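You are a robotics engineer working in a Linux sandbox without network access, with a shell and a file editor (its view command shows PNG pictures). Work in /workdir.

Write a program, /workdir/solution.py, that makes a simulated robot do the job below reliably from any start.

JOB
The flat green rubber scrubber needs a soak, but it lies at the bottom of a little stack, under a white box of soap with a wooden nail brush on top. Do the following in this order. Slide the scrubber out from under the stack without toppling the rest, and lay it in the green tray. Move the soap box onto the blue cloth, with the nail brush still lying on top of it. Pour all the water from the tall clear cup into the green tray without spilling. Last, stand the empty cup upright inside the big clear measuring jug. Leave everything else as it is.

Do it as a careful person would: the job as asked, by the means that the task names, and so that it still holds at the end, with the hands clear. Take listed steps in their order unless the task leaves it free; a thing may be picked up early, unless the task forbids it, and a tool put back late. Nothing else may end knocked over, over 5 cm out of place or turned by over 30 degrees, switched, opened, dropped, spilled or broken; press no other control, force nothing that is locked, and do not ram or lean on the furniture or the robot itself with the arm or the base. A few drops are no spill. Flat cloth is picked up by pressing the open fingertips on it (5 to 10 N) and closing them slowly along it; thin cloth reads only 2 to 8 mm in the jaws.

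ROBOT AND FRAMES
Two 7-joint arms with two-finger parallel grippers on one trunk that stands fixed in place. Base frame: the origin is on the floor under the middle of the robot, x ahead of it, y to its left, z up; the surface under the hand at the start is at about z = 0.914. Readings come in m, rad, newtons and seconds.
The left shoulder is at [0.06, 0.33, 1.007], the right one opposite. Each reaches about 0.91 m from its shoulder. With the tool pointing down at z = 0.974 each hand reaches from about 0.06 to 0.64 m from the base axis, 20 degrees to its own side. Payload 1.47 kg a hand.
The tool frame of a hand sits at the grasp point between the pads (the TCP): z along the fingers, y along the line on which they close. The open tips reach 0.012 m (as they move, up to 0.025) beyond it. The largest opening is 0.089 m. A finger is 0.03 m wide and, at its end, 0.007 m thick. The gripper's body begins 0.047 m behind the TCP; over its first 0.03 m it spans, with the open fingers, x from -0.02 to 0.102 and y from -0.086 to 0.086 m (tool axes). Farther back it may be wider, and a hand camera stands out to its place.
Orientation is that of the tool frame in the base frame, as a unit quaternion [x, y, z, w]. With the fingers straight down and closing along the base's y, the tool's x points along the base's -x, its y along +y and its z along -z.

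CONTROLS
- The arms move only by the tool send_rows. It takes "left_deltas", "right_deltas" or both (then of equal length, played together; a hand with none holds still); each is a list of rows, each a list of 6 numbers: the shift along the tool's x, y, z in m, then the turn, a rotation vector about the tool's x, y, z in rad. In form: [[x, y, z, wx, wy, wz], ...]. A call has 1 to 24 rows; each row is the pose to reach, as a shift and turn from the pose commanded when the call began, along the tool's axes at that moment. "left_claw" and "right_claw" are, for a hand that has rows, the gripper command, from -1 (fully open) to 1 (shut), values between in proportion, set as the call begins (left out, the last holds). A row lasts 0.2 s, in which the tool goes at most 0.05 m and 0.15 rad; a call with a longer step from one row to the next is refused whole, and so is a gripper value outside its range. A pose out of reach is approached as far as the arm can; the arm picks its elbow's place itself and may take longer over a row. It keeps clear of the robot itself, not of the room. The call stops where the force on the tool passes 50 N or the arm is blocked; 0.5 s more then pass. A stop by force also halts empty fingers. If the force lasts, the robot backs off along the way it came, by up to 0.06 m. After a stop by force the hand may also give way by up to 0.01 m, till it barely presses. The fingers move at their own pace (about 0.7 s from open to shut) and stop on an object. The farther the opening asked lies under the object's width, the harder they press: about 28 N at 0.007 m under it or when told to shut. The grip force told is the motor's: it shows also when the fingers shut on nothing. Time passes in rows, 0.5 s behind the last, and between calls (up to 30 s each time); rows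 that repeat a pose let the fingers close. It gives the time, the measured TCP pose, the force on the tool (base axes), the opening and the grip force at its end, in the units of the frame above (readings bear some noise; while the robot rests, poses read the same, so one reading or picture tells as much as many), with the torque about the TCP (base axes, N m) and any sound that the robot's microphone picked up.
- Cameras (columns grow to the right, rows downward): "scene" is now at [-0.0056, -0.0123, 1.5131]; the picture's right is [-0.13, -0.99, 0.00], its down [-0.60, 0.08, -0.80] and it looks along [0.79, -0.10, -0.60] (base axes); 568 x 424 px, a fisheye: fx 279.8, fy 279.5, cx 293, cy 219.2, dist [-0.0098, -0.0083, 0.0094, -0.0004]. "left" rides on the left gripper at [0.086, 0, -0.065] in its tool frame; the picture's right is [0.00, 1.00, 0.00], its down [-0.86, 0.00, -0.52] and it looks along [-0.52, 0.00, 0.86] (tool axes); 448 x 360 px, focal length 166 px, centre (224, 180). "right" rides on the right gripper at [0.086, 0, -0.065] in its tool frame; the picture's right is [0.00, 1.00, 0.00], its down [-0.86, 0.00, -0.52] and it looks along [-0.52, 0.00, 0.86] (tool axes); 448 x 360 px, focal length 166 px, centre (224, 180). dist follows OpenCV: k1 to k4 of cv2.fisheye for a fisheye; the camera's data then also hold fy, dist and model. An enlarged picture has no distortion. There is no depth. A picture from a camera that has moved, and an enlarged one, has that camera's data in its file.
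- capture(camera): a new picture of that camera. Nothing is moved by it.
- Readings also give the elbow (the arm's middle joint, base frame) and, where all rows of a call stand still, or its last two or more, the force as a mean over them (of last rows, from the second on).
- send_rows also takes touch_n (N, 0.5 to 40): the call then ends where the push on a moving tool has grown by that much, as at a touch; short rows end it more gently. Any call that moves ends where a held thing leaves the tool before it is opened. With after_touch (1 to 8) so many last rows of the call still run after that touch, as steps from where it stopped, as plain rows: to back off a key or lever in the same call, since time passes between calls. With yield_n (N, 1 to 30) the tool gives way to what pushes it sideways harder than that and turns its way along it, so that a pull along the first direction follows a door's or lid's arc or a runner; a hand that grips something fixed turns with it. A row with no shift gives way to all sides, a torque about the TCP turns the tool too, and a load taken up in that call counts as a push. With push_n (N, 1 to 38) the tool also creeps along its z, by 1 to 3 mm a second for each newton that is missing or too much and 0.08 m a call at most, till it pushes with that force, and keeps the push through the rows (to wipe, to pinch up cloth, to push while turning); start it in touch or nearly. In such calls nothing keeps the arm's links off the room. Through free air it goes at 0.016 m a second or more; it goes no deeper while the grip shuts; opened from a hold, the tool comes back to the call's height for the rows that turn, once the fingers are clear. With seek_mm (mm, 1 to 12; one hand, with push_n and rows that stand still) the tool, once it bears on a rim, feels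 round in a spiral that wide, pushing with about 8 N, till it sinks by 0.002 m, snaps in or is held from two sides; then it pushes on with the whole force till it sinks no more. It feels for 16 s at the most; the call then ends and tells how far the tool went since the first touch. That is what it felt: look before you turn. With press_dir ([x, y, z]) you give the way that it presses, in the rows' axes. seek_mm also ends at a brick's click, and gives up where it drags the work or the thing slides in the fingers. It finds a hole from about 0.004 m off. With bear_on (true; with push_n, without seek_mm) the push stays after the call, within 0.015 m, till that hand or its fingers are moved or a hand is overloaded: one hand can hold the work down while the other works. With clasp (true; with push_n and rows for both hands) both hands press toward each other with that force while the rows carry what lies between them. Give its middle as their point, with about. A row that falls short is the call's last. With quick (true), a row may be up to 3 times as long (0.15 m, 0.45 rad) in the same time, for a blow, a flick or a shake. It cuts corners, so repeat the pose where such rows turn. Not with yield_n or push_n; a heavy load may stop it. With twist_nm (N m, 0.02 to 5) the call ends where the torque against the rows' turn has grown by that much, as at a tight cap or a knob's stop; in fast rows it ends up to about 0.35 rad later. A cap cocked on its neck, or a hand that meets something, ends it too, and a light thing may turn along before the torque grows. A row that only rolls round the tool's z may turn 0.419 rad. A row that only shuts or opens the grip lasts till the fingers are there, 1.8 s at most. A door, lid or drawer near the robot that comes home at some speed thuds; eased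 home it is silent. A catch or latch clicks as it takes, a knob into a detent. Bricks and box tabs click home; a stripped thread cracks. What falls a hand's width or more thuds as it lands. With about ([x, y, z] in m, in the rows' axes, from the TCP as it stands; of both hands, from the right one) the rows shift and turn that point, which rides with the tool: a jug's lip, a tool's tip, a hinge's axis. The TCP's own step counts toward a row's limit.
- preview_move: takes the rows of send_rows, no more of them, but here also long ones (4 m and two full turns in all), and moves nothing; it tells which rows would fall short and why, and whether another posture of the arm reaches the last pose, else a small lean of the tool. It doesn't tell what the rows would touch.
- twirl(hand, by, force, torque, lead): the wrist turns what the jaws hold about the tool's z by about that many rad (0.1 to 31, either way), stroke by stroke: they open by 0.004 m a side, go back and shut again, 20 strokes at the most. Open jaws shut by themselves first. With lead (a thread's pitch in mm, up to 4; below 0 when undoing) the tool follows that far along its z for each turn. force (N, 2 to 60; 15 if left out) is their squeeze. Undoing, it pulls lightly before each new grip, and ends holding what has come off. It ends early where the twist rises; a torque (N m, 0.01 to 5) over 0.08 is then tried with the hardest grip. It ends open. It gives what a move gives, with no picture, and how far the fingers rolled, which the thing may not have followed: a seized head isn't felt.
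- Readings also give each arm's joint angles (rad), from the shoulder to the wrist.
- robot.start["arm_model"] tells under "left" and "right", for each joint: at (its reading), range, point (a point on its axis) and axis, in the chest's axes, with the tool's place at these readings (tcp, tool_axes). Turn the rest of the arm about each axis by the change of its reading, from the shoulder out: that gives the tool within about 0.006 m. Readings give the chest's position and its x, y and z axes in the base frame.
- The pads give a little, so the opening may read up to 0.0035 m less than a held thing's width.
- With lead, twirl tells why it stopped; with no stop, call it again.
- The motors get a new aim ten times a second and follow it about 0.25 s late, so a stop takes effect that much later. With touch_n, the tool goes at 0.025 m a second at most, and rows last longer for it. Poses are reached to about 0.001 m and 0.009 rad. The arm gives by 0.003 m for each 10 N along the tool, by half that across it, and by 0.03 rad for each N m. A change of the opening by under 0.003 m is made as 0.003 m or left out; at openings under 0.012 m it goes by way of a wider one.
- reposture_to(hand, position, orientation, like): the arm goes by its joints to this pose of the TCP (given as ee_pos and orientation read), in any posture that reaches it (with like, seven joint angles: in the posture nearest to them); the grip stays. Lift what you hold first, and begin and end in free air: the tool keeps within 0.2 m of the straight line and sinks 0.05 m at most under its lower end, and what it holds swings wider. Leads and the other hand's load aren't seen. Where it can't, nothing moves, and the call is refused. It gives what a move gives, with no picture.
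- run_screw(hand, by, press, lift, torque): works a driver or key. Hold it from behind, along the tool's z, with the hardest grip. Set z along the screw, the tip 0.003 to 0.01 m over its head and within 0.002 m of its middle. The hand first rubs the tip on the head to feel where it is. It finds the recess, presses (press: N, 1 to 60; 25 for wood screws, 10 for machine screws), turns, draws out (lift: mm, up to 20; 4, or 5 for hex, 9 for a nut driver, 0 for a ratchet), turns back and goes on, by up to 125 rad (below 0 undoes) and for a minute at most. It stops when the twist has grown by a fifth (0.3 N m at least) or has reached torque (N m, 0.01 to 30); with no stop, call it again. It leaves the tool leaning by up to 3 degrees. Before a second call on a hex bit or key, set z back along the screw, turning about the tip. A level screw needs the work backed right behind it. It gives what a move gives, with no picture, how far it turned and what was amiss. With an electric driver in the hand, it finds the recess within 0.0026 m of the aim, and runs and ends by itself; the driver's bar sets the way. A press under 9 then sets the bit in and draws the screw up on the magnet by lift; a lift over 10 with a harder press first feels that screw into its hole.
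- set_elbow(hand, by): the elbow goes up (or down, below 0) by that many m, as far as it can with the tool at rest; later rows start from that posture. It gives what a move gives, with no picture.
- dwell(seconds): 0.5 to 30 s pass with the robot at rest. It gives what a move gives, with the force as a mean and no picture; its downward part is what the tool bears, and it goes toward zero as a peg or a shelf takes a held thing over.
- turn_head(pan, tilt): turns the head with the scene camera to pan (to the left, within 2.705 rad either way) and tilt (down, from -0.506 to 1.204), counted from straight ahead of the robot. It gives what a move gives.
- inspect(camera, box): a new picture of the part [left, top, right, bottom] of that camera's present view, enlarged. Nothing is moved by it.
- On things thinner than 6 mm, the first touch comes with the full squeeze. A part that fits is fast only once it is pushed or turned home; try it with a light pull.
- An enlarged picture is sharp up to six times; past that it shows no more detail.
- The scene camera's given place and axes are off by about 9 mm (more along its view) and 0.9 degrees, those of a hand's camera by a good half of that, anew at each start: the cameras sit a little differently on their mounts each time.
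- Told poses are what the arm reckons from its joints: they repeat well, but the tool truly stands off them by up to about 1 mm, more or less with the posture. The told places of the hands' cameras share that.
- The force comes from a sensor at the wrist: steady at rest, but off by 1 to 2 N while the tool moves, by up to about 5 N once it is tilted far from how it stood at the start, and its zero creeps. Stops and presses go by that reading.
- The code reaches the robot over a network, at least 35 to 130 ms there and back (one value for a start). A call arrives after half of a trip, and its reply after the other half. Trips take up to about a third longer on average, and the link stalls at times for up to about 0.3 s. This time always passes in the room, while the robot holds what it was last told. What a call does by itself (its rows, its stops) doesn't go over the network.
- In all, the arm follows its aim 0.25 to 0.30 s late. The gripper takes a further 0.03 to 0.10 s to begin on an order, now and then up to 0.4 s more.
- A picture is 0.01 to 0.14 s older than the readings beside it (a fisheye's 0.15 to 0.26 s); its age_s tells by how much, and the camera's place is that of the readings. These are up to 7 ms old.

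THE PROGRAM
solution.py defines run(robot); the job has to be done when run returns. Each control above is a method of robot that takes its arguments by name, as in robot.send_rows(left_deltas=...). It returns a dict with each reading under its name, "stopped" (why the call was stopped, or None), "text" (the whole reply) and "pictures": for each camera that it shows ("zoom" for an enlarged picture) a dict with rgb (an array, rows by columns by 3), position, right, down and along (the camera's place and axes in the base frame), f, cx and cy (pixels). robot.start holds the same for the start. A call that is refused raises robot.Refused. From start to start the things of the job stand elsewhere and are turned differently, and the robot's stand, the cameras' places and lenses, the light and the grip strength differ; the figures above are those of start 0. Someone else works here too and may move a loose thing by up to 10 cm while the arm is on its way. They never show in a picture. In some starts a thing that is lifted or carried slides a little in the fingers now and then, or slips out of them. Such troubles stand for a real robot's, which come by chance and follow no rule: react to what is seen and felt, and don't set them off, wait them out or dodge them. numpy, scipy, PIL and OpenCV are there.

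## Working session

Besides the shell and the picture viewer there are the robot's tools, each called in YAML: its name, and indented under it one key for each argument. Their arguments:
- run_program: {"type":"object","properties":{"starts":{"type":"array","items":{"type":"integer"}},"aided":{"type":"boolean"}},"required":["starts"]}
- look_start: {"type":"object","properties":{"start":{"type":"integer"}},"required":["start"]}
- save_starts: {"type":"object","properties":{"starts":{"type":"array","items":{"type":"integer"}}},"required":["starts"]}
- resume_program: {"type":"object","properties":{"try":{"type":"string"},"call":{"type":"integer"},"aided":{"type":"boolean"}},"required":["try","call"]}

Start 0 reads:
time: 0.0
left_ee_pos: [0.2988, 0.1159, 1.296]
left_orientation: [0.0, 1.0, 0.0, 0.001]
left_force: [0.0, 0.0, 0.0]
left_ft_torque: [0.0, 0.0, 0.0]
left_grip_width: 0.0887
left_grip_force: 0.1
left_joint angles: [0.649, -0.223, 0.059, 1.271, 0.016, 2.093, -2.428]
left_elbow: [0.047, 0.336, 1.304]
right_ee_pos: [0.3624, -0.1473, 1.2406]
right_orientation: [0.0, 1.0, 0.0, 0.0]
right_force: [0.0, 0.0, 0.0]
right_ft_torque: [0.0, 0.0, 0.0]
right_grip_width: 0.0887
right_grip_force: 0.0
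right_joint angles: [1.107, -0.283, -0.415, 1.492, -0.12, 1.906, -2.475]
right_elbow: [0.063, -0.3709, 1.3019]
chest position: [0.0001, -0.0001, 1.0071]
chest axes: [[1.0, 0.0, 0.0], [0.0, 1.0, 0.0], [0.0, 0.0, 1.0]]
head pan, tilt: [-0.127, 0.646]
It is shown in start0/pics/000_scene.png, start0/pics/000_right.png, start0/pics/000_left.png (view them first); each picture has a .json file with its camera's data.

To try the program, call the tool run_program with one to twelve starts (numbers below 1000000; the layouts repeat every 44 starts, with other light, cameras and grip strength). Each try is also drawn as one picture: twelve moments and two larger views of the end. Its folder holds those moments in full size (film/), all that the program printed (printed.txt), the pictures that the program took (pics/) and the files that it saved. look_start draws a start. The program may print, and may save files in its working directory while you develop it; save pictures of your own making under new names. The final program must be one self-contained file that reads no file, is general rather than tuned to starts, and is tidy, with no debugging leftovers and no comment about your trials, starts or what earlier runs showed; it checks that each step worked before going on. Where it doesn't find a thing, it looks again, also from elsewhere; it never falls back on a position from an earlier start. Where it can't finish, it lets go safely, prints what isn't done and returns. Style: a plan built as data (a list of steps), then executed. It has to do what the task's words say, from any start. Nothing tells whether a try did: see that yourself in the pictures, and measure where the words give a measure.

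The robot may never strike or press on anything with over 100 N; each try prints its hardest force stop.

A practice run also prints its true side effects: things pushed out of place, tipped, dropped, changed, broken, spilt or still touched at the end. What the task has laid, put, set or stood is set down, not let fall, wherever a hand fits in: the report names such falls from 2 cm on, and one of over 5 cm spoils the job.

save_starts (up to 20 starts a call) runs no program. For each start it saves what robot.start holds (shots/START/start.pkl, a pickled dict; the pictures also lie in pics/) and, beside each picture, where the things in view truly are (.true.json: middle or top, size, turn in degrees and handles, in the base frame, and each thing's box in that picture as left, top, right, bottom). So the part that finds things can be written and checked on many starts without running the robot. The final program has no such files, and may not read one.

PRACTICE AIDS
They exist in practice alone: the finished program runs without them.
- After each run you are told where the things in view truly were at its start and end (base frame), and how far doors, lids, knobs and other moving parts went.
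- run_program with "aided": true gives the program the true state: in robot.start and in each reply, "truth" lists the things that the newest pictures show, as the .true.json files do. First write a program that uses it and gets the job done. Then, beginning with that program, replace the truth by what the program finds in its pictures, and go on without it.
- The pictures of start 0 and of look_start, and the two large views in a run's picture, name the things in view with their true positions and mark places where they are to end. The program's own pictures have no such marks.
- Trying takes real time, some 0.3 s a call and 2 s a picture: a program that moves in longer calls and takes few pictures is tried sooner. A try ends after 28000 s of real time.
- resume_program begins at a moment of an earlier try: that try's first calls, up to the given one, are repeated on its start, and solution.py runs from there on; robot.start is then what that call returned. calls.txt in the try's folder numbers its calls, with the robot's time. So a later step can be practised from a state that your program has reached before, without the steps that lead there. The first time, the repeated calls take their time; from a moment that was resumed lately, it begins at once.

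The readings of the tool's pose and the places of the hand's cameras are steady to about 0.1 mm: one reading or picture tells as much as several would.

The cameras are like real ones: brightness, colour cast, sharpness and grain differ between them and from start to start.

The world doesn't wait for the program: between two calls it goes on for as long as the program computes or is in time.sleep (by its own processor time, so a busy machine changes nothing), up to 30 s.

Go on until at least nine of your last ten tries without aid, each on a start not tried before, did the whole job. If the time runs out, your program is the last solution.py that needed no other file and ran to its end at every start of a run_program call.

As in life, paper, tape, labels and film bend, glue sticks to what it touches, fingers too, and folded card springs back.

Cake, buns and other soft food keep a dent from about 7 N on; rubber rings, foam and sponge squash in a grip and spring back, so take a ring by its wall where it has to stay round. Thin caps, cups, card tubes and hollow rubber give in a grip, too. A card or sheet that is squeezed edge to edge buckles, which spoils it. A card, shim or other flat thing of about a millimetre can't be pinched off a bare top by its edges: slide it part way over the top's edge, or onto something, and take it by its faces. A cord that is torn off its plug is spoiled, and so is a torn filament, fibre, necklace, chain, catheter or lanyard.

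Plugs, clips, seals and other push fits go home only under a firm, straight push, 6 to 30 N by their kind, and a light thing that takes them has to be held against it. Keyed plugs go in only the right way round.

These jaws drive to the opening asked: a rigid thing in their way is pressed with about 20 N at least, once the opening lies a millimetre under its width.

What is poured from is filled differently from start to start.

```bash
cd /workdir; ls -laR . | head -50; cat start0/pics/*.json; nproc; free -g; python3 -c "import cv2, scipy, numpy; print(cv2.__version__, scipy.__version__, numpy.__version__)"; pip list 2>/dev/null
```

```text
.:
total 16
drwxr-xr-x  4 agent agent 4096 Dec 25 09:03 .
drwxr-xr-x 22 root  root  4096 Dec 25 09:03 ..
drwxr-xr-x  2 agent agent 4096 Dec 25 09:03 pics
drwxr-xr-x  3 agent agent 4096 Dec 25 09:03 start0

./pics:
total 8
drwxr-xr-x 2 agent agent 4096 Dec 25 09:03 .
drwxr-xr-x 4 agent agent 4096 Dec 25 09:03 ..

./start0:
total 12
drwxr-xr-x 3 agent agent 4096 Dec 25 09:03 .
drwxr-xr-x 4 agent agent 4096 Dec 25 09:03 ..
drwxr-xr-x 2 agent agent 4096 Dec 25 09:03 pics

./start0/pics:
total 920
drwxr-xr-x 2 agent agent   4096 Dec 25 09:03 .
drwxr-xr-x 3 agent agent   4096 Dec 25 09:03 ..
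-rw-r--r-- 1 agent agent    194 Jan  1  1970 000_left.json
-rw-r--r-- 1 agent agent 254814 Jan  1  1970 000_left.png
-rw-r--r-- 1 agent agent    196 Jan  1  1970 000_right.json
-rw-r--r-- 1 agent agent 278825 Jan  1  1970 000_right.png
-rw-r--r-- 1 agent agent    276 Jan  1  1970 000_scene.json
-rw-r--r-- 1 agent agent 378601 Jan  1  1970 000_scene.png
{"position": [0.2124, 0.1167, 1.3611], "right": [0.0014, 1.0, -0.0003], "down": [0.8548, -0.001, 0.519], "along": [0.519, -0.0009, -0.8548], "f": 166.4, "cx": 224.0, "cy": 180.0, "age_s": 0.116}{"position": [0.2764, -0.1471, 1.3046], "right": [0.0006, 1.0, 0.0007], "down": [0.8552, -0.0008, 0.5184], "along": [0.5184, 0.0003, -0.8552], "f": 166.4, "cx": 224.0, "cy": 180.0, "age_s": 0.131}{"position": [-0.0056, -0.0123, 1.5131], "right": [-0.1262, -0.992, 0.0], "down": [-0.5972, 0.076, -0.7985], "along": [0.7921, -0.1008, -0.602], "f": 279.8, "cx": 293.0, "cy": 219.2, "fy": 279.5, "dist": [-0.0098, -0.0083, 0.0094, -0.0004], "model": "fisheye", "age_s": 0.197}2
               total        used        free      shared  buff/cache   available
Mem:               3           0           3           0           0           3
Swap:              0           0           0
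4.12.0 1.16.1 2.3.5
```

View /workdir/start0/pics/000_scene.png

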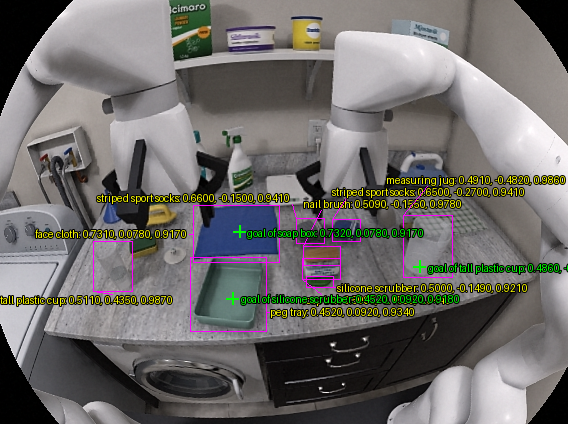

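View /workdir/start0/pics/000_right.png

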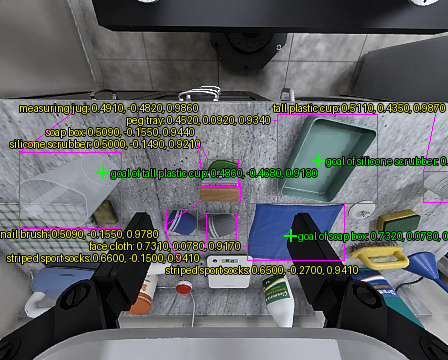

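View /workdir/start0/pics/000_left.png

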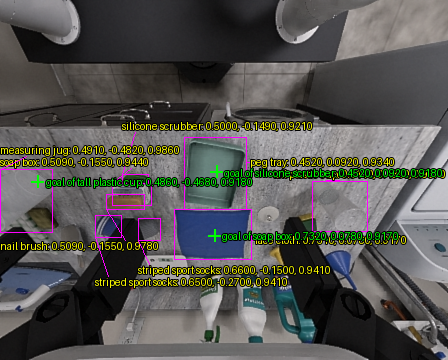

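save_starts:
  starts: [0,1,2,3,4,5,6,7,8,9,10,11,12,13,14,15,16,17,18,19]

```text
shots/0: start.pkl, pics/000_scene.true.json, pics/000_right.true.json, pics/000_left.true.json
shots/1: start.pkl, pics/000_scene.true.json, pics/000_right.true.json, pics/000_left.true.json
shots/2: start.pkl, pics/000_scene.true.json, pics/000_right.true.json, pics/000_left.true.json
shots/3: start.pkl, pics/000_scene.true.json, pics/000_right.true.json, pics/000_left.true.json
shots/4: start.pkl, pics/000_scene.true.json, pics/000_right.true.json, pics/000_left.true.json
shots/5: start.pkl, pics/000_scene.true.json, pics/000_right.true.json, pics/000_left.true.json
start 6: the simulator could not run this start; take another
start 7: the simulator could not run this start; take another
shots/8: start.pkl, pics/000_scene.true.json, pics/000_right.true.json, pics/000_left.true.json
shots/9: start.pkl, pics/000_scene.true.json, pics/000_right.true.json, pics/000_left.true.json
shots/10: start.pkl, pics/000_scene.true.json, pics/000_right.true.json, pics/000_left.true.json
shots/11: start.pkl, pics/000_scene.true.json, pics/000_right.true.json, pics/000_left.true.json
shots/12: start.pkl, pics/000_scene.true.json, pics/000_right.true.json, pics/000_left.true.json
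shots/13: start.pkl, pics/000_scene.true.json, pics/000_right.true.json, pics/000_left.true.json
shots/14: start.pkl, pics/000_scene.true.json, pics/000_right.true.json, pics/000_left.true.json
shots/15: start.pkl, pics/000_scene.true.json, pics/000_right.true.json, pics/000_left.true.json
shots/16: start.pkl, pics/000_scene.true.json, pics/000_right.true.json, pics/000_left.true.json
shots/17: start.pkl, pics/000_scene.true.json, pics/000_right.true.json, pics/000_left.true.json
shots/18: start.pkl, pics/000_scene.true.json, pics/000_right.true.json, pics/000_left.true.json
shots/19: start.pkl, pics/000_scene.true.json, pics/000_right.true.json, pics/000_left.true.json
```

```bash
cd /workdir; ls -R shots/0; cat shots/0/pics/*.true.json; python3 -c "
import pickle
s=pickle.load(open('shots/0/start.pkl','rb'))
for k,v in s.items():
    if k=='pictures':
        for c,p in v.items(): print(c,{a:(b if a!='rgb' else b.shape) for a,b in p.items()})
    else: print(k,repr(v))
"
```

```text
shots/0:
pics
start.pkl

shots/0/pics:
000_left.json
000_left.png
000_left.true.json
000_right.json
000_right.png
000_right.true.json
000_scene.json
000_scene.png
000_scene.true.json
{"time_s": 0.0, "things": [{"name": "silicone scrubber", "centre": [0.5, -0.149, 0.921], "size": [0.079, 0.095, 0.014], "yaw": -90.0, "tilt": 0, "foot_top_z": [0.914, 0.928], "box": [122, 174, 148, 183]}, {"name": "peg tray", "top": [0.452, 0.092, 0.918], "size": [0.194, 0.144], "yaw": 169.0}, {"name": "soap box", "centre": [0.509, -0.155, 0.944], "size": [0.092, 0.062, 0.034], "yaw": -90.0, "tilt": 0, "foot_top_z": [0.927, 0.961], "box": [112, 183, 151, 205]}, {"name": "face cloth", "centre": [0.731, 0.078, 0.917], "corners": [[0.858, -0.054, 0.916], [0.862, 0.209, 0.919], [0.596, 0.216, 0.918], [0.593, -0.046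, 0.917]], "top_z": 0.919, "own_corners": [[0.596, 0.216, 0.918], [0.593, -0.046, 0.917], [0.858, -0.054, 0.916], [0.862, 0.209, 0.919]], "lies_open": 1.0, "box": [174, 209, 251, 259]}, {"name": "tall plastic cup", "centre": [0.511, 0.435, 0.987], "size": [0.074, 0.072, 0.145], "yaw": 37.0, "tilt": 0, "foot_top_z": [0.914, 1.059], "box": [312, 181, 367, 231]}, {"name": "peg tray", "centre": [0.452, 0.092, 0.934], "size": [0.2, 0.15, 0.04], "yaw": 169.0, "tilt": 0, "foot_top_z": [0.914, 0.954], "box": [184, 137, 246, 209]}, {"name": "jug", "top": [0.486, -0.468, 0.918], "size": [0.072, 0.072], "yaw": -70.0}, {"name": "nail brush", "centre": [0.509, -0.155, 0.978], "size": [0.095, 0.036, 0.034], "yaw": -90.0, "tilt": 0, "foot_top_z": [0.961, 0.995], "box": [106, 194, 144, 209]}, {"name": "striped sport socks", "centre": [0.66, -0.15, 0.941], "corners": [[0.7, -0.173, 0.936], [0.671, -0.109, 0.945], [0.625, -0.126, 0.945], [0.644, -0.193, 0.936]], "top_z": 0.971, "box": [138, 218, 160, 240]}, {"name": "striped sport socks", "centre": [0.65, -0.27, 0.941], "corners": [[0.688, -0.252, 0.945], [0.646, -0.228, 0.945], [0.607, -0.285, 0.936], [0.658, -0.315, 0.936]], "top_z": 0.971, "box": [95, 215, 121, 237]}, {"name": "measuring jug", "centre": [0.491, -0.482, 0.986], "size": [0.173, 0.12, 0.145], "yaw": -70.0, "tilt": 0, "foot_top_z": [0.914, 1.059], "handles": [[0.519, -0.557, 0.994]], "box": [0, 169, 52, 232]}]}{"time_s": 0.0, "things": [{"name": "silicone scrubber", "centre": [0.5, -0.149, 0.921], "size": [0.079, 0.095, 0.014], "yaw": -90.0, "tilt": 0, "foot_top_z": [0.914, 0.928], "box": [207, 159, 238, 171]}, {"name": "peg tray", "top": [0.452, 0.092, 0.918], "size": [0.194, 0.144], "yaw": 169.0}, {"name": "soap box", "centre": [0.509, -0.155, 0.944], "size": [0.092, 0.062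, 0.034], "yaw": -90.0, "tilt": 0, "foot_top_z": [0.927, 0.961], "box": [201, 171, 238, 186]}, {"name": "face cloth", "centre": [0.731, 0.078, 0.917], "corners": [[0.858, -0.054, 0.916], [0.862, 0.209, 0.919], [0.596, 0.216, 0.918], [0.593, -0.046, 0.917]], "top_z": 0.919, "own_corners": [[0.596, 0.216, 0.918], [0.593, -0.046, 0.917], [0.858, -0.054, 0.916], [0.862, 0.209, 0.919]], "lies_open": 1.0, "box": [247, 203, 344, 260]}, {"name": "tall plastic cup", "centre": [0.511, 0.435, 0.987], "size": [0.074, 0.072, 0.145], "yaw": 37.0, "tilt": 0, "foot_top_z": [0.914, 1.059], "box": [423, 171, 448, 202]}, {"name": "peg tray", "centre": [0.452, 0.092, 0.934], "size": [0.2, 0.15, 0.04], "yaw": 169.0, "tilt": 0, "foot_top_z": [0.914, 0.954], "box": [277, 114, 377, 203]}, {"name": "jug", "top": [0.486, -0.468, 0.918], "size": [0.072, 0.072], "yaw": -70.0}, {"name": "nail brush", "centre": [0.509, -0.155, 0.978], "size": [0.095, 0.036, 0.034], "yaw": -90.0, "tilt": 0, "foot_top_z": [0.961, 0.995], "box": [199, 183, 240, 201]}, {"name": "striped sport socks", "centre": [0.66, -0.15, 0.941], "corners": [[0.7, -0.173, 0.936], [0.671, -0.109, 0.945], [0.625, -0.126, 0.945], [0.644, -0.193, 0.936]], "top_z": 0.971, "box": [206, 213, 236, 239]}, {"name": "striped sport socks", "centre": [0.65, -0.27, 0.941], "corners": [[0.688, -0.252, 0.945], [0.646, -0.228, 0.945], [0.607, -0.285, 0.936], [0.658, -0.315, 0.936]], "top_z": 0.971, "box": [166, 209, 197, 235]}, {"name": "measuring jug", "centre": [0.491, -0.482, 0.986], "size": [0.173, 0.12, 0.145], "yaw": -70.0, "tilt": 0, "foot_top_z": [0.914, 1.059], "handles": [[0.519, -0.557, 0.994]], "box": [19, 152, 121, 228]}]}{"time_s": 0.0, "things": [{"name": "silicone scrubber", "centre": [0.5, -0.149, 0.921], "size": [0.079, 0.095, 0.014],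 "yaw": -90.0, "tilt": 0, "foot_top_z": [0.914, 0.928], "box": [306, 276, 333, 287]}, {"name": "peg tray", "top": [0.452, 0.092, 0.918], "size": [0.194, 0.144], "yaw": 169.0}, {"name": "soap box", "centre": [0.509, -0.155, 0.944], "size": [0.092, 0.062, 0.034], "yaw": -90.0, "tilt": 0, "foot_top_z": [0.927, 0.961], "box": [302, 258, 340, 279]}, {"name": "face cloth", "centre": [0.731, 0.078, 0.917], "corners": [[0.858, -0.054, 0.916], [0.862, 0.209, 0.919], [0.596, 0.216, 0.918], [0.593, -0.046, 0.917]], "top_z": 0.919, "own_corners": [[0.596, 0.216, 0.918], [0.593, -0.046, 0.917], [0.858, -0.054, 0.916], [0.862, 0.209, 0.919]], "lies_open": 1.0, "box": [193, 205, 279, 262]}, {"name": "tall plastic cup", "centre": [0.511, 0.435, 0.987], "size": [0.074, 0.072, 0.145], "yaw": 37.0, "tilt": 0, "foot_top_z": [0.914, 1.059], "box": [93, 241, 132, 291]}, {"name": "peg tray", "centre": [0.452, 0.092, 0.934], "size": [0.2, 0.15, 0.04], "yaw": 169.0, "tilt": 0, "foot_top_z": [0.914, 0.954], "box": [190, 257, 266, 331]}, {"name": "jug", "top": [0.486, -0.468, 0.918], "size": [0.072, 0.072], "yaw": -70.0}, {"name": "nail brush", "centre": [0.509, -0.155, 0.978], "size": [0.095, 0.036, 0.034], "yaw": -90.0, "tilt": 0, "foot_top_z": [0.961, 0.995], "box": [303, 246, 340, 265]}, {"name": "striped sport socks", "centre": [0.66, -0.15, 0.941], "corners": [[0.7, -0.173, 0.936], [0.671, -0.109, 0.945], [0.625, -0.126, 0.945], [0.644, -0.193, 0.936]], "top_z": 0.971, "box": [296, 218, 324, 243]}, {"name": "striped sport socks", "centre": [0.65, -0.27, 0.941], "corners": [[0.688, -0.252, 0.945], [0.646, -0.228, 0.945], [0.607, -0.285, 0.936], [0.658, -0.315, 0.936]], "top_z": 0.971, "box": [332, 219, 360, 241]}, {"name": "measuring jug", "centre": [0.491, -0.482, 0.986], "size": [0.173, 0.12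, 0.145], "yaw": -70.0, "tilt": 0, "foot_top_z": [0.914, 1.059], "handles": [[0.519, -0.557, 0.994]], "box": [403, 215, 452, 277]}]}stopped None
text 'time: 0.0\nleft_ee_pos: [0.2988, 0.1159, 1.296]\nleft_orientation: [0.0, 1.0, 0.0, 0.001]\nleft_force: [0.0, 0.0, 0.0]\nleft_ft_torque: [0.0, 0.0, 0.0]\nleft_grip_width: 0.0887\nleft_grip_force: 0.1\nleft_joint angles: [0.649, -0.223, 0.059, 1.271, 0.016, 2.093, -2.428]\nleft_elbow: [0.047, 0.336, 1.304]\nright_ee_pos: [0.3624, -0.1473, 1.2406]\nright_orientation: [0.0, 1.0, 0.0, 0.0]\nright_force: [0.0, 0.0, 0.0]\nright_ft_torque: [0.0, 0.0, 0.0]\nright_grip_width: 0.0887\nright_grip_force: 0.0\nright_joint angles: [1.107, -0.283, -0.415, 1.492, -0.12, 1.906, -2.475]\nright_elbow: [0.063, -0.3709, 1.3019]\nchest position: [0.0001, -0.0001, 1.0071]\nchest axes: [[1.0, 0.0, 0.0], [0.0, 1.0, 0.0], [0.0, 0.0, 1.0]]\nhead pan, tilt: [-0.127, 0.646]'
time 0.0
left_ee_pos [0.2988, 0.1159, 1.296]
left_orientation [0.0, 1.0, 0.0, 0.001]
left_force [0.0, 0.0, 0.0]
left_ft_torque [0.0, 0.0, 0.0]
left_grip_width 0.0887
left_grip_force 0.1
left_joint angles [0.649, -0.223, 0.059, 1.271, 0.016, 2.093, -2.428]
left_elbow [0.047, 0.336, 1.304]
right_ee_pos [0.3624, -0.1473, 1.2406]
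right_orientation [0.0, 1.0, 0.0, 0.0]
right_force [0.0, 0.0, 0.0]
right_ft_torque [0.0, 0.0, 0.0]
right_grip_width 0.0887
right_grip_force 0.0
right_joint angles [1.107, -0.283, -0.415, 1.492, -0.12, 1.906, -2.475]
right_elbow [0.063, -0.3709, 1.3019]
chest position [0.0001, -0.0001, 1.0071]
chest axes [[1.0, 0.0, 0.0], [0.0, 1.0, 0.0], [0.0, 0.0, 1.0]]
head pan, tilt [-0.127, 0.646]
scene {'position': array([-0.0056, -0.0123,  1.5131]), 'right': array([-0.1262, -0.992 ,  0.    ]), 'down': array([-0.5972,  0.076 , -0.7985]), 'along': array([ 0.7921, -0.1008, -0.602 ]), 'f': 279.8, 'cx': 293.0, 'cy': 219.2, 'fy': 279.5, 'dist': array([-0.0098, -0.0083,  0.0094, -0.0004]), 'model': 'fisheye', 'age_s': 0.197, 'rgb': (424, 568, 3)}
right {'position': array([ 0.2764, -0.1471,  1.3046]), 'right': array([6.e-04, 1.e+00, 7.e-04]), 'down': array([ 8.552e-01, -8.000e-04,  5.184e-01]), 'along': array([ 5.184e-01,  3.000e-04, -8.552e-01]), 'f': 166.4, 'cx': 224.0, 'cy': 180.0, 'age_s': 0.131, 'rgb': (360, 448, 3)}
left {'position': array([0.2124, 0.1167, 1.3611]), 'right': array([ 1.4e-03,  1.0e+00, -3.0e-04]), 'down': array([ 0.8548, -0.001 ,  0.519 ]), 'along': array([ 0.519 , -0.0009, -0.8548]), 'f': 166.4, 'cx': 224.0, 'cy': 180.0, 'age_s': 0.116, 'rgb': (360, 448, 3)}
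arm_model {'left': {'at': [0.64979, -0.22375, 0.05864, 1.27043, 0.01501, 2.09317, -2.42758], 'range': [[-3.05433, 3.05433], [-2.02458, 2.05949], [-3.05433, 3.05433], [-0.05236, 3.15905], [-3.05433, 3.05433], [-1.65806, 3.10669], [-3.05433, 3.05433]], 'point': [[0.06, 0.33, 0.0], [0.06, 0.33, 0.0], [0.0082, 0.3693, 0.2857], [0.0471, 0.336, 0.2973], [0.2411, 0.1661, 0.5357], [0.2411, 0.1661, 0.5357], [0.2986, 0.1163, 0.4388]], 'axis': [[0.0, 0.0, -1.0], [0.6051, 0.7962, 0.0], [0.1767, -0.1343, -0.9751], [0.6495, 0.7603, 0.013], [-0.6542, 0.5674, -0.5001], [0.6552, 0.7554, 0.0], [-0.001, 0.0009, 1.0]], 'slides': [False, False, False, False, False, False, False], 'tcp': [0.2987, 0.1161, 0.289], 'tool_axes': [[-1.0, 0.0004, -0.001], [0.0004, 1.0, -0.0009], [0.001, -0.0009, -1.0]]}, 'right': {'at': [1.10636, -0.28344, -0.41469, 1.49295, -0.11973, 1.9066, -2.4747], 'range': [[-3.05433, 3.05433], [-2.02458, 2.05949], [-3.05433, 3.05433], [-0.05236, 3.15905], [-3.05433, 3.05433], [-1.65806, 3.10669], [-3.05433, 3.05433]], 'point': [[0.06, -0.33, 0.0], [0.06, -0.33, 0.0], [0.0233, -0.4032, 0.2813], [0.0629, -0.3715, 0.2947], [0.3027, -0.1944, 0.4804], [0.3027, -0.1944, 0.4804], [0.3625, -0.1474, 0.3834]], 'axis': [[0.0, 0.0, 1.0], [-0.8941, 0.4479, 0.0], [-0.1252, -0.25, 0.9601], [-0.6451, 0.7558, 0.1127], [0.7418, 0.5839, 0.3298], [-0.6185, 0.7858, -0.0001], [0.0003, 0.0001, -1.0]], 'slides': [False, False, False, False, False, False, False], 'tcp': [0.3625, -0.1474, 0.2336], 'tool_axes': [[-1.0, 0.0, -0.0003], [0.0, 1.0, 0.0001], [0.0003, 0.0001, -1.0]]}}
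```

```bash
cd /workdir; mkdir -p dev tmp; cat > dev/summ.py <<'E'
import json,glob,pickle,os,sys,numpy as np
for s in sorted(int(x) for x in os.listdir('shots')):
    if not os.path.exists(f'shots/{s}/start.pkl'): continue
    th={}
    for c in ['scene','left','right']:
        for t in json.load(open(f'shots/{s}/pics/000_{c}.true.json'))['things']:
            th[(t['name'],tuple(t.get('centre',t.get('top'))))]=t
    st=pickle.load(open(f'shots/{s}/start.pkl','rb'))
    print('--',s,st['left_ee_pos'],st['right_ee_pos'],st['head pan, tilt'],st['chest position'])
    for k,t in sorted(th.items()):
        print('   ',k[0],'C' if 'centre' in t else 'T',k[1],t.get('size',''),t.get('yaw',''),t.get('foot_top_z',''),t.get('handles',''), t.get('corners','') if 'cloth' in k[0] else '')
E
python3 dev/summ.py | head -130
python3 -c "
import cv2,numpy as np
ims=[cv2.imread(f'shots/{s}/pics/000_scene.png') for s in [0,1,2,3,4,5]]
cv2.imwrite('tmp/m.png',np.vstack([np.hstack(ims[:3]),np.hstack(ims[3:])]))
"
```

```text
-- 0 [0.2988, 0.1159, 1.296] [0.3624, -0.1473, 1.2406] [-0.127, 0.646] [0.0001, -0.0001, 1.0071]
    face cloth C (0.731, 0.078, 0.917)     [[0.858, -0.054, 0.916], [0.862, 0.209, 0.919], [0.596, 0.216, 0.918], [0.593, -0.046, 0.917]]
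    jug T (0.486, -0.468, 0.918) [0.072, 0.072] -70.0   
    measuring jug C (0.491, -0.482, 0.986) [0.173, 0.12, 0.145] -70.0 [0.914, 1.059] [[0.519, -0.557, 0.994]] 
    nail brush C (0.509, -0.155, 0.978) [0.095, 0.036, 0.034] -90.0 [0.961, 0.995]  
    peg tray T (0.452, 0.092, 0.918) [0.194, 0.144] 169.0   
    peg tray C (0.452, 0.092, 0.934) [0.2, 0.15, 0.04] 169.0 [0.914, 0.954]  
    silicone scrubber C (0.5, -0.149, 0.921) [0.079, 0.095, 0.014] -90.0 [0.914, 0.928]  
    soap box C (0.509, -0.155, 0.944) [0.092, 0.062, 0.034] -90.0 [0.927, 0.961]  
    striped sport socks C (0.65, -0.27, 0.941)     
    striped sport socks C (0.66, -0.15, 0.941)     
    tall plastic cup C (0.511, 0.435, 0.987) [0.074, 0.072, 0.145] 37.0 [0.914, 1.059]  
-- 1 [0.2941, 0.1262, 1.2881] [0.434, -0.3296, 1.2291] [0.061, 0.829] [0.0002, 0.0001, 1.007]
    face cloth C (0.731, 0.128, 0.917)     [[0.858, -0.004, 0.916], [0.862, 0.259, 0.919], [0.596, 0.266, 0.918], [0.593, 0.004, 0.917]]
    jug T (0.617, -0.775, 0.969) [0.072, 0.072] 154.0   
    nail brush C (0.509, -0.105, 0.978) [0.095, 0.036, 0.034] -90.0 [0.961, 0.995]  
    peg tray T (0.414, 0.1, 0.918) [0.194, 0.144] 65.0   
    peg tray C (0.414, 0.1, 0.934) [0.2, 0.15, 0.04] 65.0 [0.914, 0.954]  
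    silicone scrubber C (0.501, -0.099, 0.921) [0.079, 0.095, 0.014] -90.0 [0.914, 0.928]  
    soap box C (0.509, -0.105, 0.944) [0.092, 0.062, 0.034] -90.0 [0.927, 0.961]  
    striped sport socks C (0.65, -0.22, 0.941)     
    striped sport socks C (0.66, -0.1, 0.941)     
    tall plastic cup C (0.38, 0.359, 0.987) [0.074, 0.072, 0.145] -27.0 [0.914, 1.059]  
    worn sponge C (0.629, -0.452, 0.925)     
-- 2 [0.3326, 0.2063, 1.2526] [0.3116, -0.0747, 1.2341] [0.0, 0.541] [-0.0, -0.0, 1.007]
    face cloth C (0.781, 0.128, 0.917)     [[0.908, -0.004, 0.916], [0.912, 0.259, 0.919], [0.646, 0.266, 0.918], [0.643, 0.004, 0.917]]
    jug T (0.479, -0.48, 0.918) [0.072, 0.072] 92.0   
    nail brush C (0.559, -0.105, 0.978) [0.095, 0.036, 0.034] -90.0 [0.961, 0.995]  
    peg tray T (0.475, 0.213, 0.918) [0.194, 0.144] 84.0   
    peg tray C (0.475, 0.213, 0.934) [0.2, 0.15, 0.04] 84.0 [0.914, 0.954]  
    silicone scrubber C (0.55, -0.099, 0.921) [0.079, 0.095, 0.014] -90.0 [0.914, 0.928]  
    soap box C (0.559, -0.105, 0.944) [0.092, 0.062, 0.034] -90.0 [0.927, 0.961]  
    tall plastic cup C (0.443, 0.484, 0.987) [0.074, 0.072, 0.145] 35.0 [0.914, 1.059]  
-- 3 [0.3744, 0.1144, 1.2059] [0.3616, -0.15, 1.2451] [-0.346, 0.66] [-0.0, 0.0001, 1.0069]
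    face cloth C (0.731, 0.078, 0.917)     [[0.858, -0.054, 0.916], [0.862, 0.208, 0.919], [0.596, 0.216, 0.918], [0.593, -0.047, 0.917]]
    jug T (0.508, -0.372, 0.918) [0.072, 0.072] 135.0   
    measuring jug C (0.498, -0.362, 0.986) [0.173, 0.12, 0.145] 135.0 [0.914, 1.059] [[0.44, -0.305, 0.994]] 
    nail brush C (0.509, -0.155, 0.978) [0.095, 0.036, 0.034] -90.0 [0.961, 0.995]  
    peg tray T (0.505, 0.084, 0.918) [0.194, 0.144] 87.0   
    peg tray C (0.505, 0.084, 0.934) [0.2, 0.15, 0.04] 87.0 [0.914, 0.954]  
    silicone scrubber C (0.5, -0.149, 0.921) [0.079, 0.095, 0.014] -90.0 [0.914, 0.928]  
    sink stopper C (0.62, 0.28, 0.928) [0.076, 0.076, 0.027] -90.0 [0.914, 0.941] [[0.62, 0.28, 0.937]] 
    soap box C (0.509, -0.155, 0.944) [0.092, 0.062, 0.034] -90.0 [0.927, 0.961]  
    striped sport socks C (0.65, -0.27, 0.941)     
    striped sport socks C (0.66, -0.15, 0.941)     
    tall plastic cup C (0.36, 0.154, 0.987) [0.074, 0.072, 0.145] 13.0 [0.914, 1.059]  
-- 4 [0.3714, 0.1246, 1.2477] [0.2966, -0.1213, 1.2976] [-0.22, 1.176] [0.0001, -0.0002, 1.007]
    face cloth C (0.781, 0.078, 0.917)     [[0.908, -0.054, 0.916], [0.912, 0.208, 0.919], [0.646, 0.216, 0.918], [0.643, -0.047, 0.917]]
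    jug T (0.562, -0.394, 0.918) [0.072, 0.072] 163.0   
    nail brush C (0.559, -0.155, 0.978) [0.095, 0.036, 0.034] -90.0 [0.961, 0.995]  
    peg tray T (0.483, 0.129, 0.918) [0.194, 0.144] 58.0   
    peg tray C (0.483, 0.129, 0.934) [0.2, 0.15, 0.04] 58.0 [0.914, 0.954]  
    silicone scrubber C (0.55, -0.149, 0.921) [0.079, 0.095, 0.014] -90.0 [0.914, 0.928]  
    soap box C (0.559, -0.155, 0.944) [0.092, 0.062, 0.034] -90.0 [0.927, 0.961]  
    tall plastic cup C (0.486, 0.367, 0.987) [0.074, 0.072, 0.145] 98.0 [0.914, 1.059]  
-- 5 [0.3009, 0.1095, 1.261] [0.3667, -0.1363, 1.2053] [0.047, 1.08] [0.0001, 0.0, 1.0069]
    face cloth C (0.731, 0.078, 0.917)     [[0.858, -0.054, 0.916], [0.862, 0.208, 0.919], [0.596, 0.216, 0.918], [0.593, -0.047, 0.917]]
    jug T (0.46, -0.453, 0.918) [0.072, 0.072] 58.0   
    measuring jug C (0.468, -0.441, 0.986) [0.173, 0.12, 0.145] 58.0 [0.914, 1.059] [[0.511, -0.373, 0.994]] 
    nail brush C (0.509, -0.155, 0.978) [0.095, 0.036, 0.034] -90.0 [0.961, 0.995]  
    peg tray T (0.44, 0.121, 0.918) [0.194, 0.144] 29.0   
    peg tray C (0.44, 0.121, 0.934) [0.2, 0.15, 0.04] 29.0 [0.914, 0.954]  
    silicone scrubber C (0.5, -0.149, 0.921) [0.079, 0.095, 0.014] -90.0 [0.914, 0.928]  
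    soap box C (0.509, -0.155, 0.944) [0.092, 0.062, 0.034] -90.0 [0.927, 0.961]  
    striped sport socks C (0.65, -0.27, 0.941)     
    striped sport socks C (0.66, -0.15, 0.941)     
    tall plastic cup C (0.384, 0.46, 0.987) [0.074, 0.072, 0.145] 138.0 [0.914, 1.059]  
-- 8 [0.3102, 0.0809, 1.2819] [0.3268, -0.33, 1.2293] [-0.005, 0.993] [0.0, 0.0001, 1.0069]
    face cloth C (0.731, 0.028, 0.917)     [[0.858, -0.104, 0.916], [0.862, 0.159, 0.919], [0.596, 0.166, 0.918], [0.593, -0.096, 0.917]]
    jug T (0.451, -0.471, 0.918) [0.072, 0.072] -97.0   
    measuring jug C (0.449, -0.486, 0.986) [0.173, 0.12, 0.145] -97.0 [0.914, 1.059] [[0.439, -0.565, 0.994]] 
    nail brush C (0.509, -0.205, 0.978) [0.095, 0.036, 0.034] -90.0 [0.961, 0.995]  
    peg tray T (0.419, 0.05, 0.918) [0.194, 0.144] -82.0   
    peg tray C (0.419, 0.05, 0.934) [0.2, 0.15, 0.04] -82.0 [0.914, 0.954]  
    silicone scrubber C (0.5, -0.199, 0.921) [0.079, 0.095, 0.014] -90.0 [0.914, 0.928]  
    soap box C (0.509, -0.205, 0.944) [0.092, 0.062, 0.034] -90.0 [0.927, 0.961]  
    striped sport socks C (0.65, -0.32, 0.941)     
    tall plastic cup C (0.435, 0.23, 0.987) [0.074, 0.072, 0.145] -145.0 [0.914, 1.059]  
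-- 9 [0.3081, 0.0901, 1.2922] [0.327, -0.33, 1.2295] [-0.229, 1.005] [0.0, -0.0002, 1.0071]
    face cloth C (0.731, 0.028, 0.917)     [[0.858, -0.104, 0.916], [0.862, 0.159, 0.919], [0.596, 0.166, 0.918], [0.593, -0.096, 0.917]]
    jug T (0.384, -0.458, 0.918) [0.072, 0.072] 102.0   
    measuring jug C (0.381, -0.444, 0.986) [0.173, 0.12, 0.145] 102.0 [0.914, 1.059] [[0.365, -0.365, 0.994]] 
    nail brush C (0.509, -0.205, 0.978) [0.095, 0.036, 0.034] -90.0 [0.961, 0.995]  
    peg tray T (0.495, 0.073, 0.918) [0.194, 0.144] 93.0   
    peg tray C (0.495, 0.073, 0.934) [0.2, 0.15, 0.04] 93.0 [0.914, 0.954]  
    silicone scrubber C (0.5, -0.199, 0.921) [0.079, 0.095, 0.014] -90.0 [0.914, 0.928]  
    soap box C (0.509, -0.205, 0.944) [0.092, 0.062, 0.034] -90.0 [0.927, 0.961]  
    striped sport socks C (0.65, -0.32, 0.941)     
    tall plastic cup C (0.45, 0.249, 0.987) [0.074, 0.072, 0.145] 144.0 [0.914, 1.059]  
-- 10 [0.2865, 0.1447, 1.2748] [0.2979, -0.1183, 1.2747] [0.002, 1.063] [0.0002, -0.0001, 1.007]
    face cloth C (0.781, 0.078, 0.917)     [[0.908, -0.054, 0.916], [0.912, 0.209, 0.919], [0.646, 0.216, 0.918], [0.643, -0.046, 0.917]]
    jug T (0.462, -0.442, 0.918) [0.072, 0.072] 12.0   
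    nail brush C (0.559, -0.155, 0.978) [0.095, 0.036, 0.034] -90.0 [0.961, 0.995]  
    peg tray T (0.5, 0.117, 0.918) [0.194, 0.144] 73.0   
    peg tray C (0.5, 0.117, 0.934) [0.2, 0.15, 0.04] 73.0 [0.914, 0.954]  
    silicone scrubber C (0.55, -0.149, 0.921) [0.079, 0.095, 0.014] -90.0 [0.914, 0.928]  
    soap box C (0.559, -0.155, 0.944) [0.092, 0.062, 0.034] -90.0 [0.927, 0.961]  
    tall plastic cup C (0.485, 0.327, 0.987) [0.074, 0.072, 0.145] 136.0 [0.914, 1.059]  
-- 11 [0.352, 0.1711, 1.2593] [0.2983, -0.1176, 1.264] [-0.155, 0.567] [-0.0001, 0.0001, 1.007]
    face cloth C (0.731, 0.078, 0.917)     [[0.858, -0.054, 0.916], [0.862, 0.208, 0.919], [0.596, 0.216, 0.918], [0.593, -0.047, 0.917]]
    jug T (0.487, -0.484, 0.918) [0.072, 0.072] -84.0   
    nail brush C (0.509, -0.155, 0.978) [0.095, 0.036, 0.034] -90.0 [0.961, 0.995]  
    peg tray T (0.434, 0.193, 0.918) [0.194, 0.144] 133.0   
    peg tray C (0.434, 0.193, 0.934) [0.2, 0.15, 0.04] 133.0 [0.914, 0.954]  
    silicone scrubber C (0.5, -0.149, 0.921) [0.079, 0.095, 0.014] -90.0 [0.914, 0.928]  
    sink stopper C (0.62, 0.28, 0.928) [0.076, 0.076, 0.027] -90.0 [0.914, 0.941] [[0.62, 0.28, 0.937]] 
    soap box C (0.509, -0.155, 0.944) [0.092, 0.062, 0.034] -90.0 [0.927, 0.961]  
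    tall plastic cup C (0.552, 0.416, 0.987) [0.074, 0.072, 0.145] 78.0 [0.914, 1.059]  
-- 12 [0.3709, 0.1256, 1.2048] [0.3005, -0.1108, 1.299] [-0.047, 0.525] [-0.0001, -0.0001, 1.0069]
    face cloth C (0.731, 0.078, 0.917)     [[0.858, -0.054, 0.916], [0.862, 0.209, 0.919], [0.596, 0.216, 0.918], [0.593, -0.046, 0.917]]
    jug T (0.434, -0.536, 0.918) [0.072, 0.072] 9.0   
    nail brush C (0.509, -0.155, 0.978) [0.095, 0.036, 0.034] -90.0 [0.961, 0.995]  
    peg tray T (0.415, 0.123, 0.918) [0.194, 0.144] -145.0   
    peg tray C (0.415, 0.123, 0.934) [0.2, 0.15, 0.04] -145.0 [0.914, 0.954]  
    silicone scrubber C (0.5, -0.149, 0.921) [0.079, 0.095, 0.014] -90.0 [0.914, 0.928]  
    sink stopper C (0.62, 0.28, 0.928) [0.076, 0.076, 0.027] -90.0 [0.914, 0.941] [[0.62, 0.28, 0.937]] 
    soap box C (0.509, -0.155, 0.944) [0.092, 0.062, 0.034] -90.0 [0.927, 0.961]  
    tall plastic cup C (0.439, 0.382, 0.987) [0.074, 0.072, 0.145] -143.0 [0.914, 1.059]  
-- 13 [0.292, 0.1298, 1.2921] [0.3046, -0.1013, 1.298] [-0.106, 0.92] [-0.0001, -0.0, 1.0069]
    face cloth C (0.681, 0.078, 0.917)     [[0.808, -0.054, 0.916], [0.812, 0.209, 0.919], [0.546, 0.216, 0.918], [0.543, -0.047, 0.917]]
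    jug T (0.419, -0.375, 0.918) [0.072, 0.072] -23.0   
    measuring jug C (0.432, -0.381, 0.986) [0.173, 0.12, 0.145] -23.0 [0.914, 1.059] [[0.506, -0.413, 0.994]] 
    nail brush C (0.459, -0.155, 0.978) [0.095, 0.036, 0.034] -90.0 [0.961, 0.995]  
    peg tray T (0.393, 0.178, 0.918) [0.194, 0.144] -117.0   
    peg tray C (0.393, 0.178, 0.934) [0.2, 0.15, 0.04] -117.0 [0.914, 0.954]  
    silicone scrubber C (0.45, -0.149, 0.921) [0.079, 0.095, 0.014] -90.0 [0.914, 0.928]  
    soap box C (0.459, -0.155, 0.944) [0.092, 0.062, 0.034] -90.0 [0.927, 0.961]  
    tall plastic cup C (0.417, 0.478, 0.987) [0.074, 0.072, 0.145] -167.0 [0.914, 1.059]  
-- 14 [0.3625, 0.1465, 1.2352] [0.3713, -0.1259, 1.205] [-0.157, 0.529] [0.0, -0.0, 1.007]
    face cloth C (0.781, 0.128, 0.917)     [[0.908, -0.004, 0.916], [0.912, 0.259, 0.919], [0.646, 0.266, 0.918], [0.643, 0.004, 0.917]]
```

View /workdir/tmp/m.png

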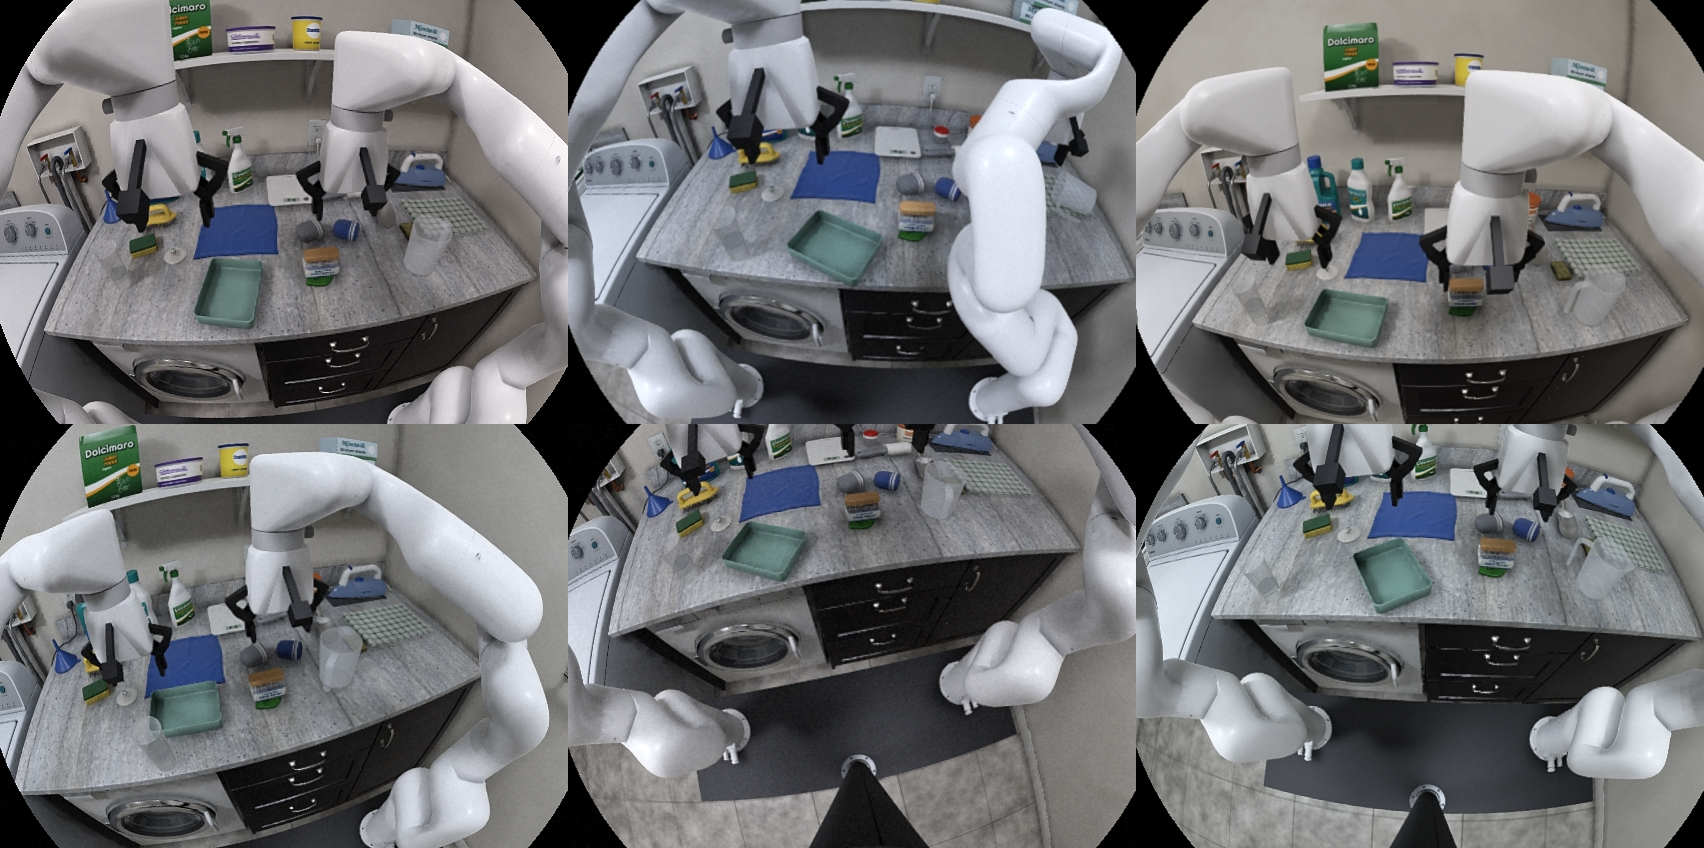

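```bash
cd /workdir; python3 dev/summ.py | grep -E '^--|jug T|tray T|cup C|scrubber|soap box' | cut -c1-110 | tail -36; python3 -c "
import cv2,numpy as np
ims=[cv2.imread(f'shots/{s}/pics/000_right.png') for s in [0,3,5]]
ims=[cv2.resize(i[130:230,170:270],None,fx=6,fy=6,interpolation=cv2.INTER_CUBIC) for i in ims]
im2=[cv2.imread(f'shots/{s}/pics/000_scene.png') for s in [0,5,3]]
im2=[cv2.resize(i[y-50:y+50,x-50:x+50],None,fx=6,fy=6,interpolation=cv2.INTER_CUBIC) for i,(x,y) in zip(im2,[(322,266),(360,135),(268,266)])]
cv2.imwrite('tmp/m.png',np.vstack([np.hstack(ims),np.hstack(im2)]))
"
```

```text
    tall plastic cup C (0.417, 0.478, 0.987) [0.074, 0.072, 0.145] -167.0 [0.914, 1.059]  
-- 14 [0.3625, 0.1465, 1.2352] [0.3713, -0.1259, 1.205] [-0.157, 0.529] [0.0, -0.0, 1.007]
    jug T (0.434, -0.497, 0.918) [0.072, 0.072] -106.0   
    peg tray T (0.523, 0.121, 0.918) [0.194, 0.144] -11.0   
    silicone scrubber C (0.55, -0.099, 0.921) [0.079, 0.095, 0.014] -90.0 [0.914, 0.928]  
    soap box C (0.559, -0.105, 0.944) [0.092, 0.062, 0.034] -90.0 [0.927, 0.961]  
    tall plastic cup C (0.58, 0.591, 0.987) [0.074, 0.072, 0.145] 74.0 [0.914, 1.059]  
-- 15 [0.3511, 0.1732, 1.2048] [0.3578, -0.1594, 1.2457] [0.108, 1.031] [-0.0001, 0.0001, 1.007]
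    jug T (0.443, -0.533, 0.918) [0.072, 0.072] -24.0   
    peg tray T (0.465, 0.151, 0.918) [0.194, 0.144] -86.0   
    silicone scrubber C (0.5, -0.149, 0.921) [0.079, 0.095, 0.014] -90.0 [0.914, 0.928]  
    soap box C (0.509, -0.155, 0.944) [0.092, 0.062, 0.034] -90.0 [0.927, 0.961]  
    tall plastic cup C (0.52, 0.39, 0.987) [0.074, 0.072, 0.145] -60.0 [0.914, 1.059]  
-- 16 [0.3483, 0.1801, 1.2609] [0.2982, -0.1163, 1.296] [0.03, 0.984] [-0.0001, 0.0001, 1.0069]
    jug T (0.404, -0.442, 0.918) [0.072, 0.072] 72.0   
    peg tray T (0.4, 0.203, 0.918) [0.194, 0.144] 80.0   
    silicone scrubber C (0.5, -0.099, 0.921) [0.079, 0.095, 0.014] -90.0 [0.914, 0.928]  
    soap box C (0.509, -0.105, 0.944) [0.092, 0.062, 0.034] -90.0 [0.927, 0.961]  
    tall plastic cup C (0.402, 0.537, 0.987) [0.074, 0.072, 0.145] 169.0 [0.914, 1.059]  
-- 17 [0.3461, 0.1834, 1.2557] [0.291, -0.1333, 1.2906] [0.208, 0.464] [-0.0, 0.0002, 1.007]
    jug T (0.493, -0.381, 0.918) [0.072, 0.072] -9.0   
    peg tray T (0.443, 0.099, 0.918) [0.194, 0.144] -105.0   
    silicone scrubber C (0.5, -0.149, 0.921) [0.079, 0.095, 0.014] -90.0 [0.914, 0.928]  
    soap box C (0.509, -0.155, 0.944) [0.092, 0.062, 0.034] -90.0 [0.927, 0.961]  
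    tall plastic cup C (0.5, 0.498, 0.987) [0.074, 0.072, 0.145] -64.0 [0.914, 1.059]  
-- 18 [0.3483, 0.18, 1.2047] [0.2909, -0.1337, 1.274] [-0.058, 0.581] [0.0, 0.0001, 1.0071]
    jug T (0.551, -0.314, 0.918) [0.072, 0.072] -139.0   
    peg tray T (0.432, 0.131, 0.918) [0.194, 0.144] 87.0   
    silicone scrubber C (0.55, -0.149, 0.921) [0.079, 0.095, 0.014] -90.0 [0.914, 0.928]  
    soap box C (0.559, -0.155, 0.944) [0.092, 0.062, 0.034] -90.0 [0.927, 0.961]  
    tall plastic cup C (0.46, 0.506, 0.987) [0.074, 0.072, 0.145] -156.0 [0.914, 1.059]  
-- 19 [0.2919, 0.1318, 1.2692] [0.3292, -0.2124, 1.239] [-0.126, 1.201] [-0.0001, -0.0, 1.0071]
    peg tray T (0.42, 0.1, 0.918) [0.194, 0.144] 25.0   
    silicone scrubber C (0.5, -0.199, 0.921) [0.079, 0.095, 0.014] -90.0 [0.914, 0.928]  
    soap box C (0.509, -0.205, 0.944) [0.092, 0.062, 0.034] -90.0 [0.927, 0.961]  
    tall plastic cup C (0.494, 0.471, 0.987) [0.074, 0.072, 0.145] 119.0 [0.914, 1.059]  
```

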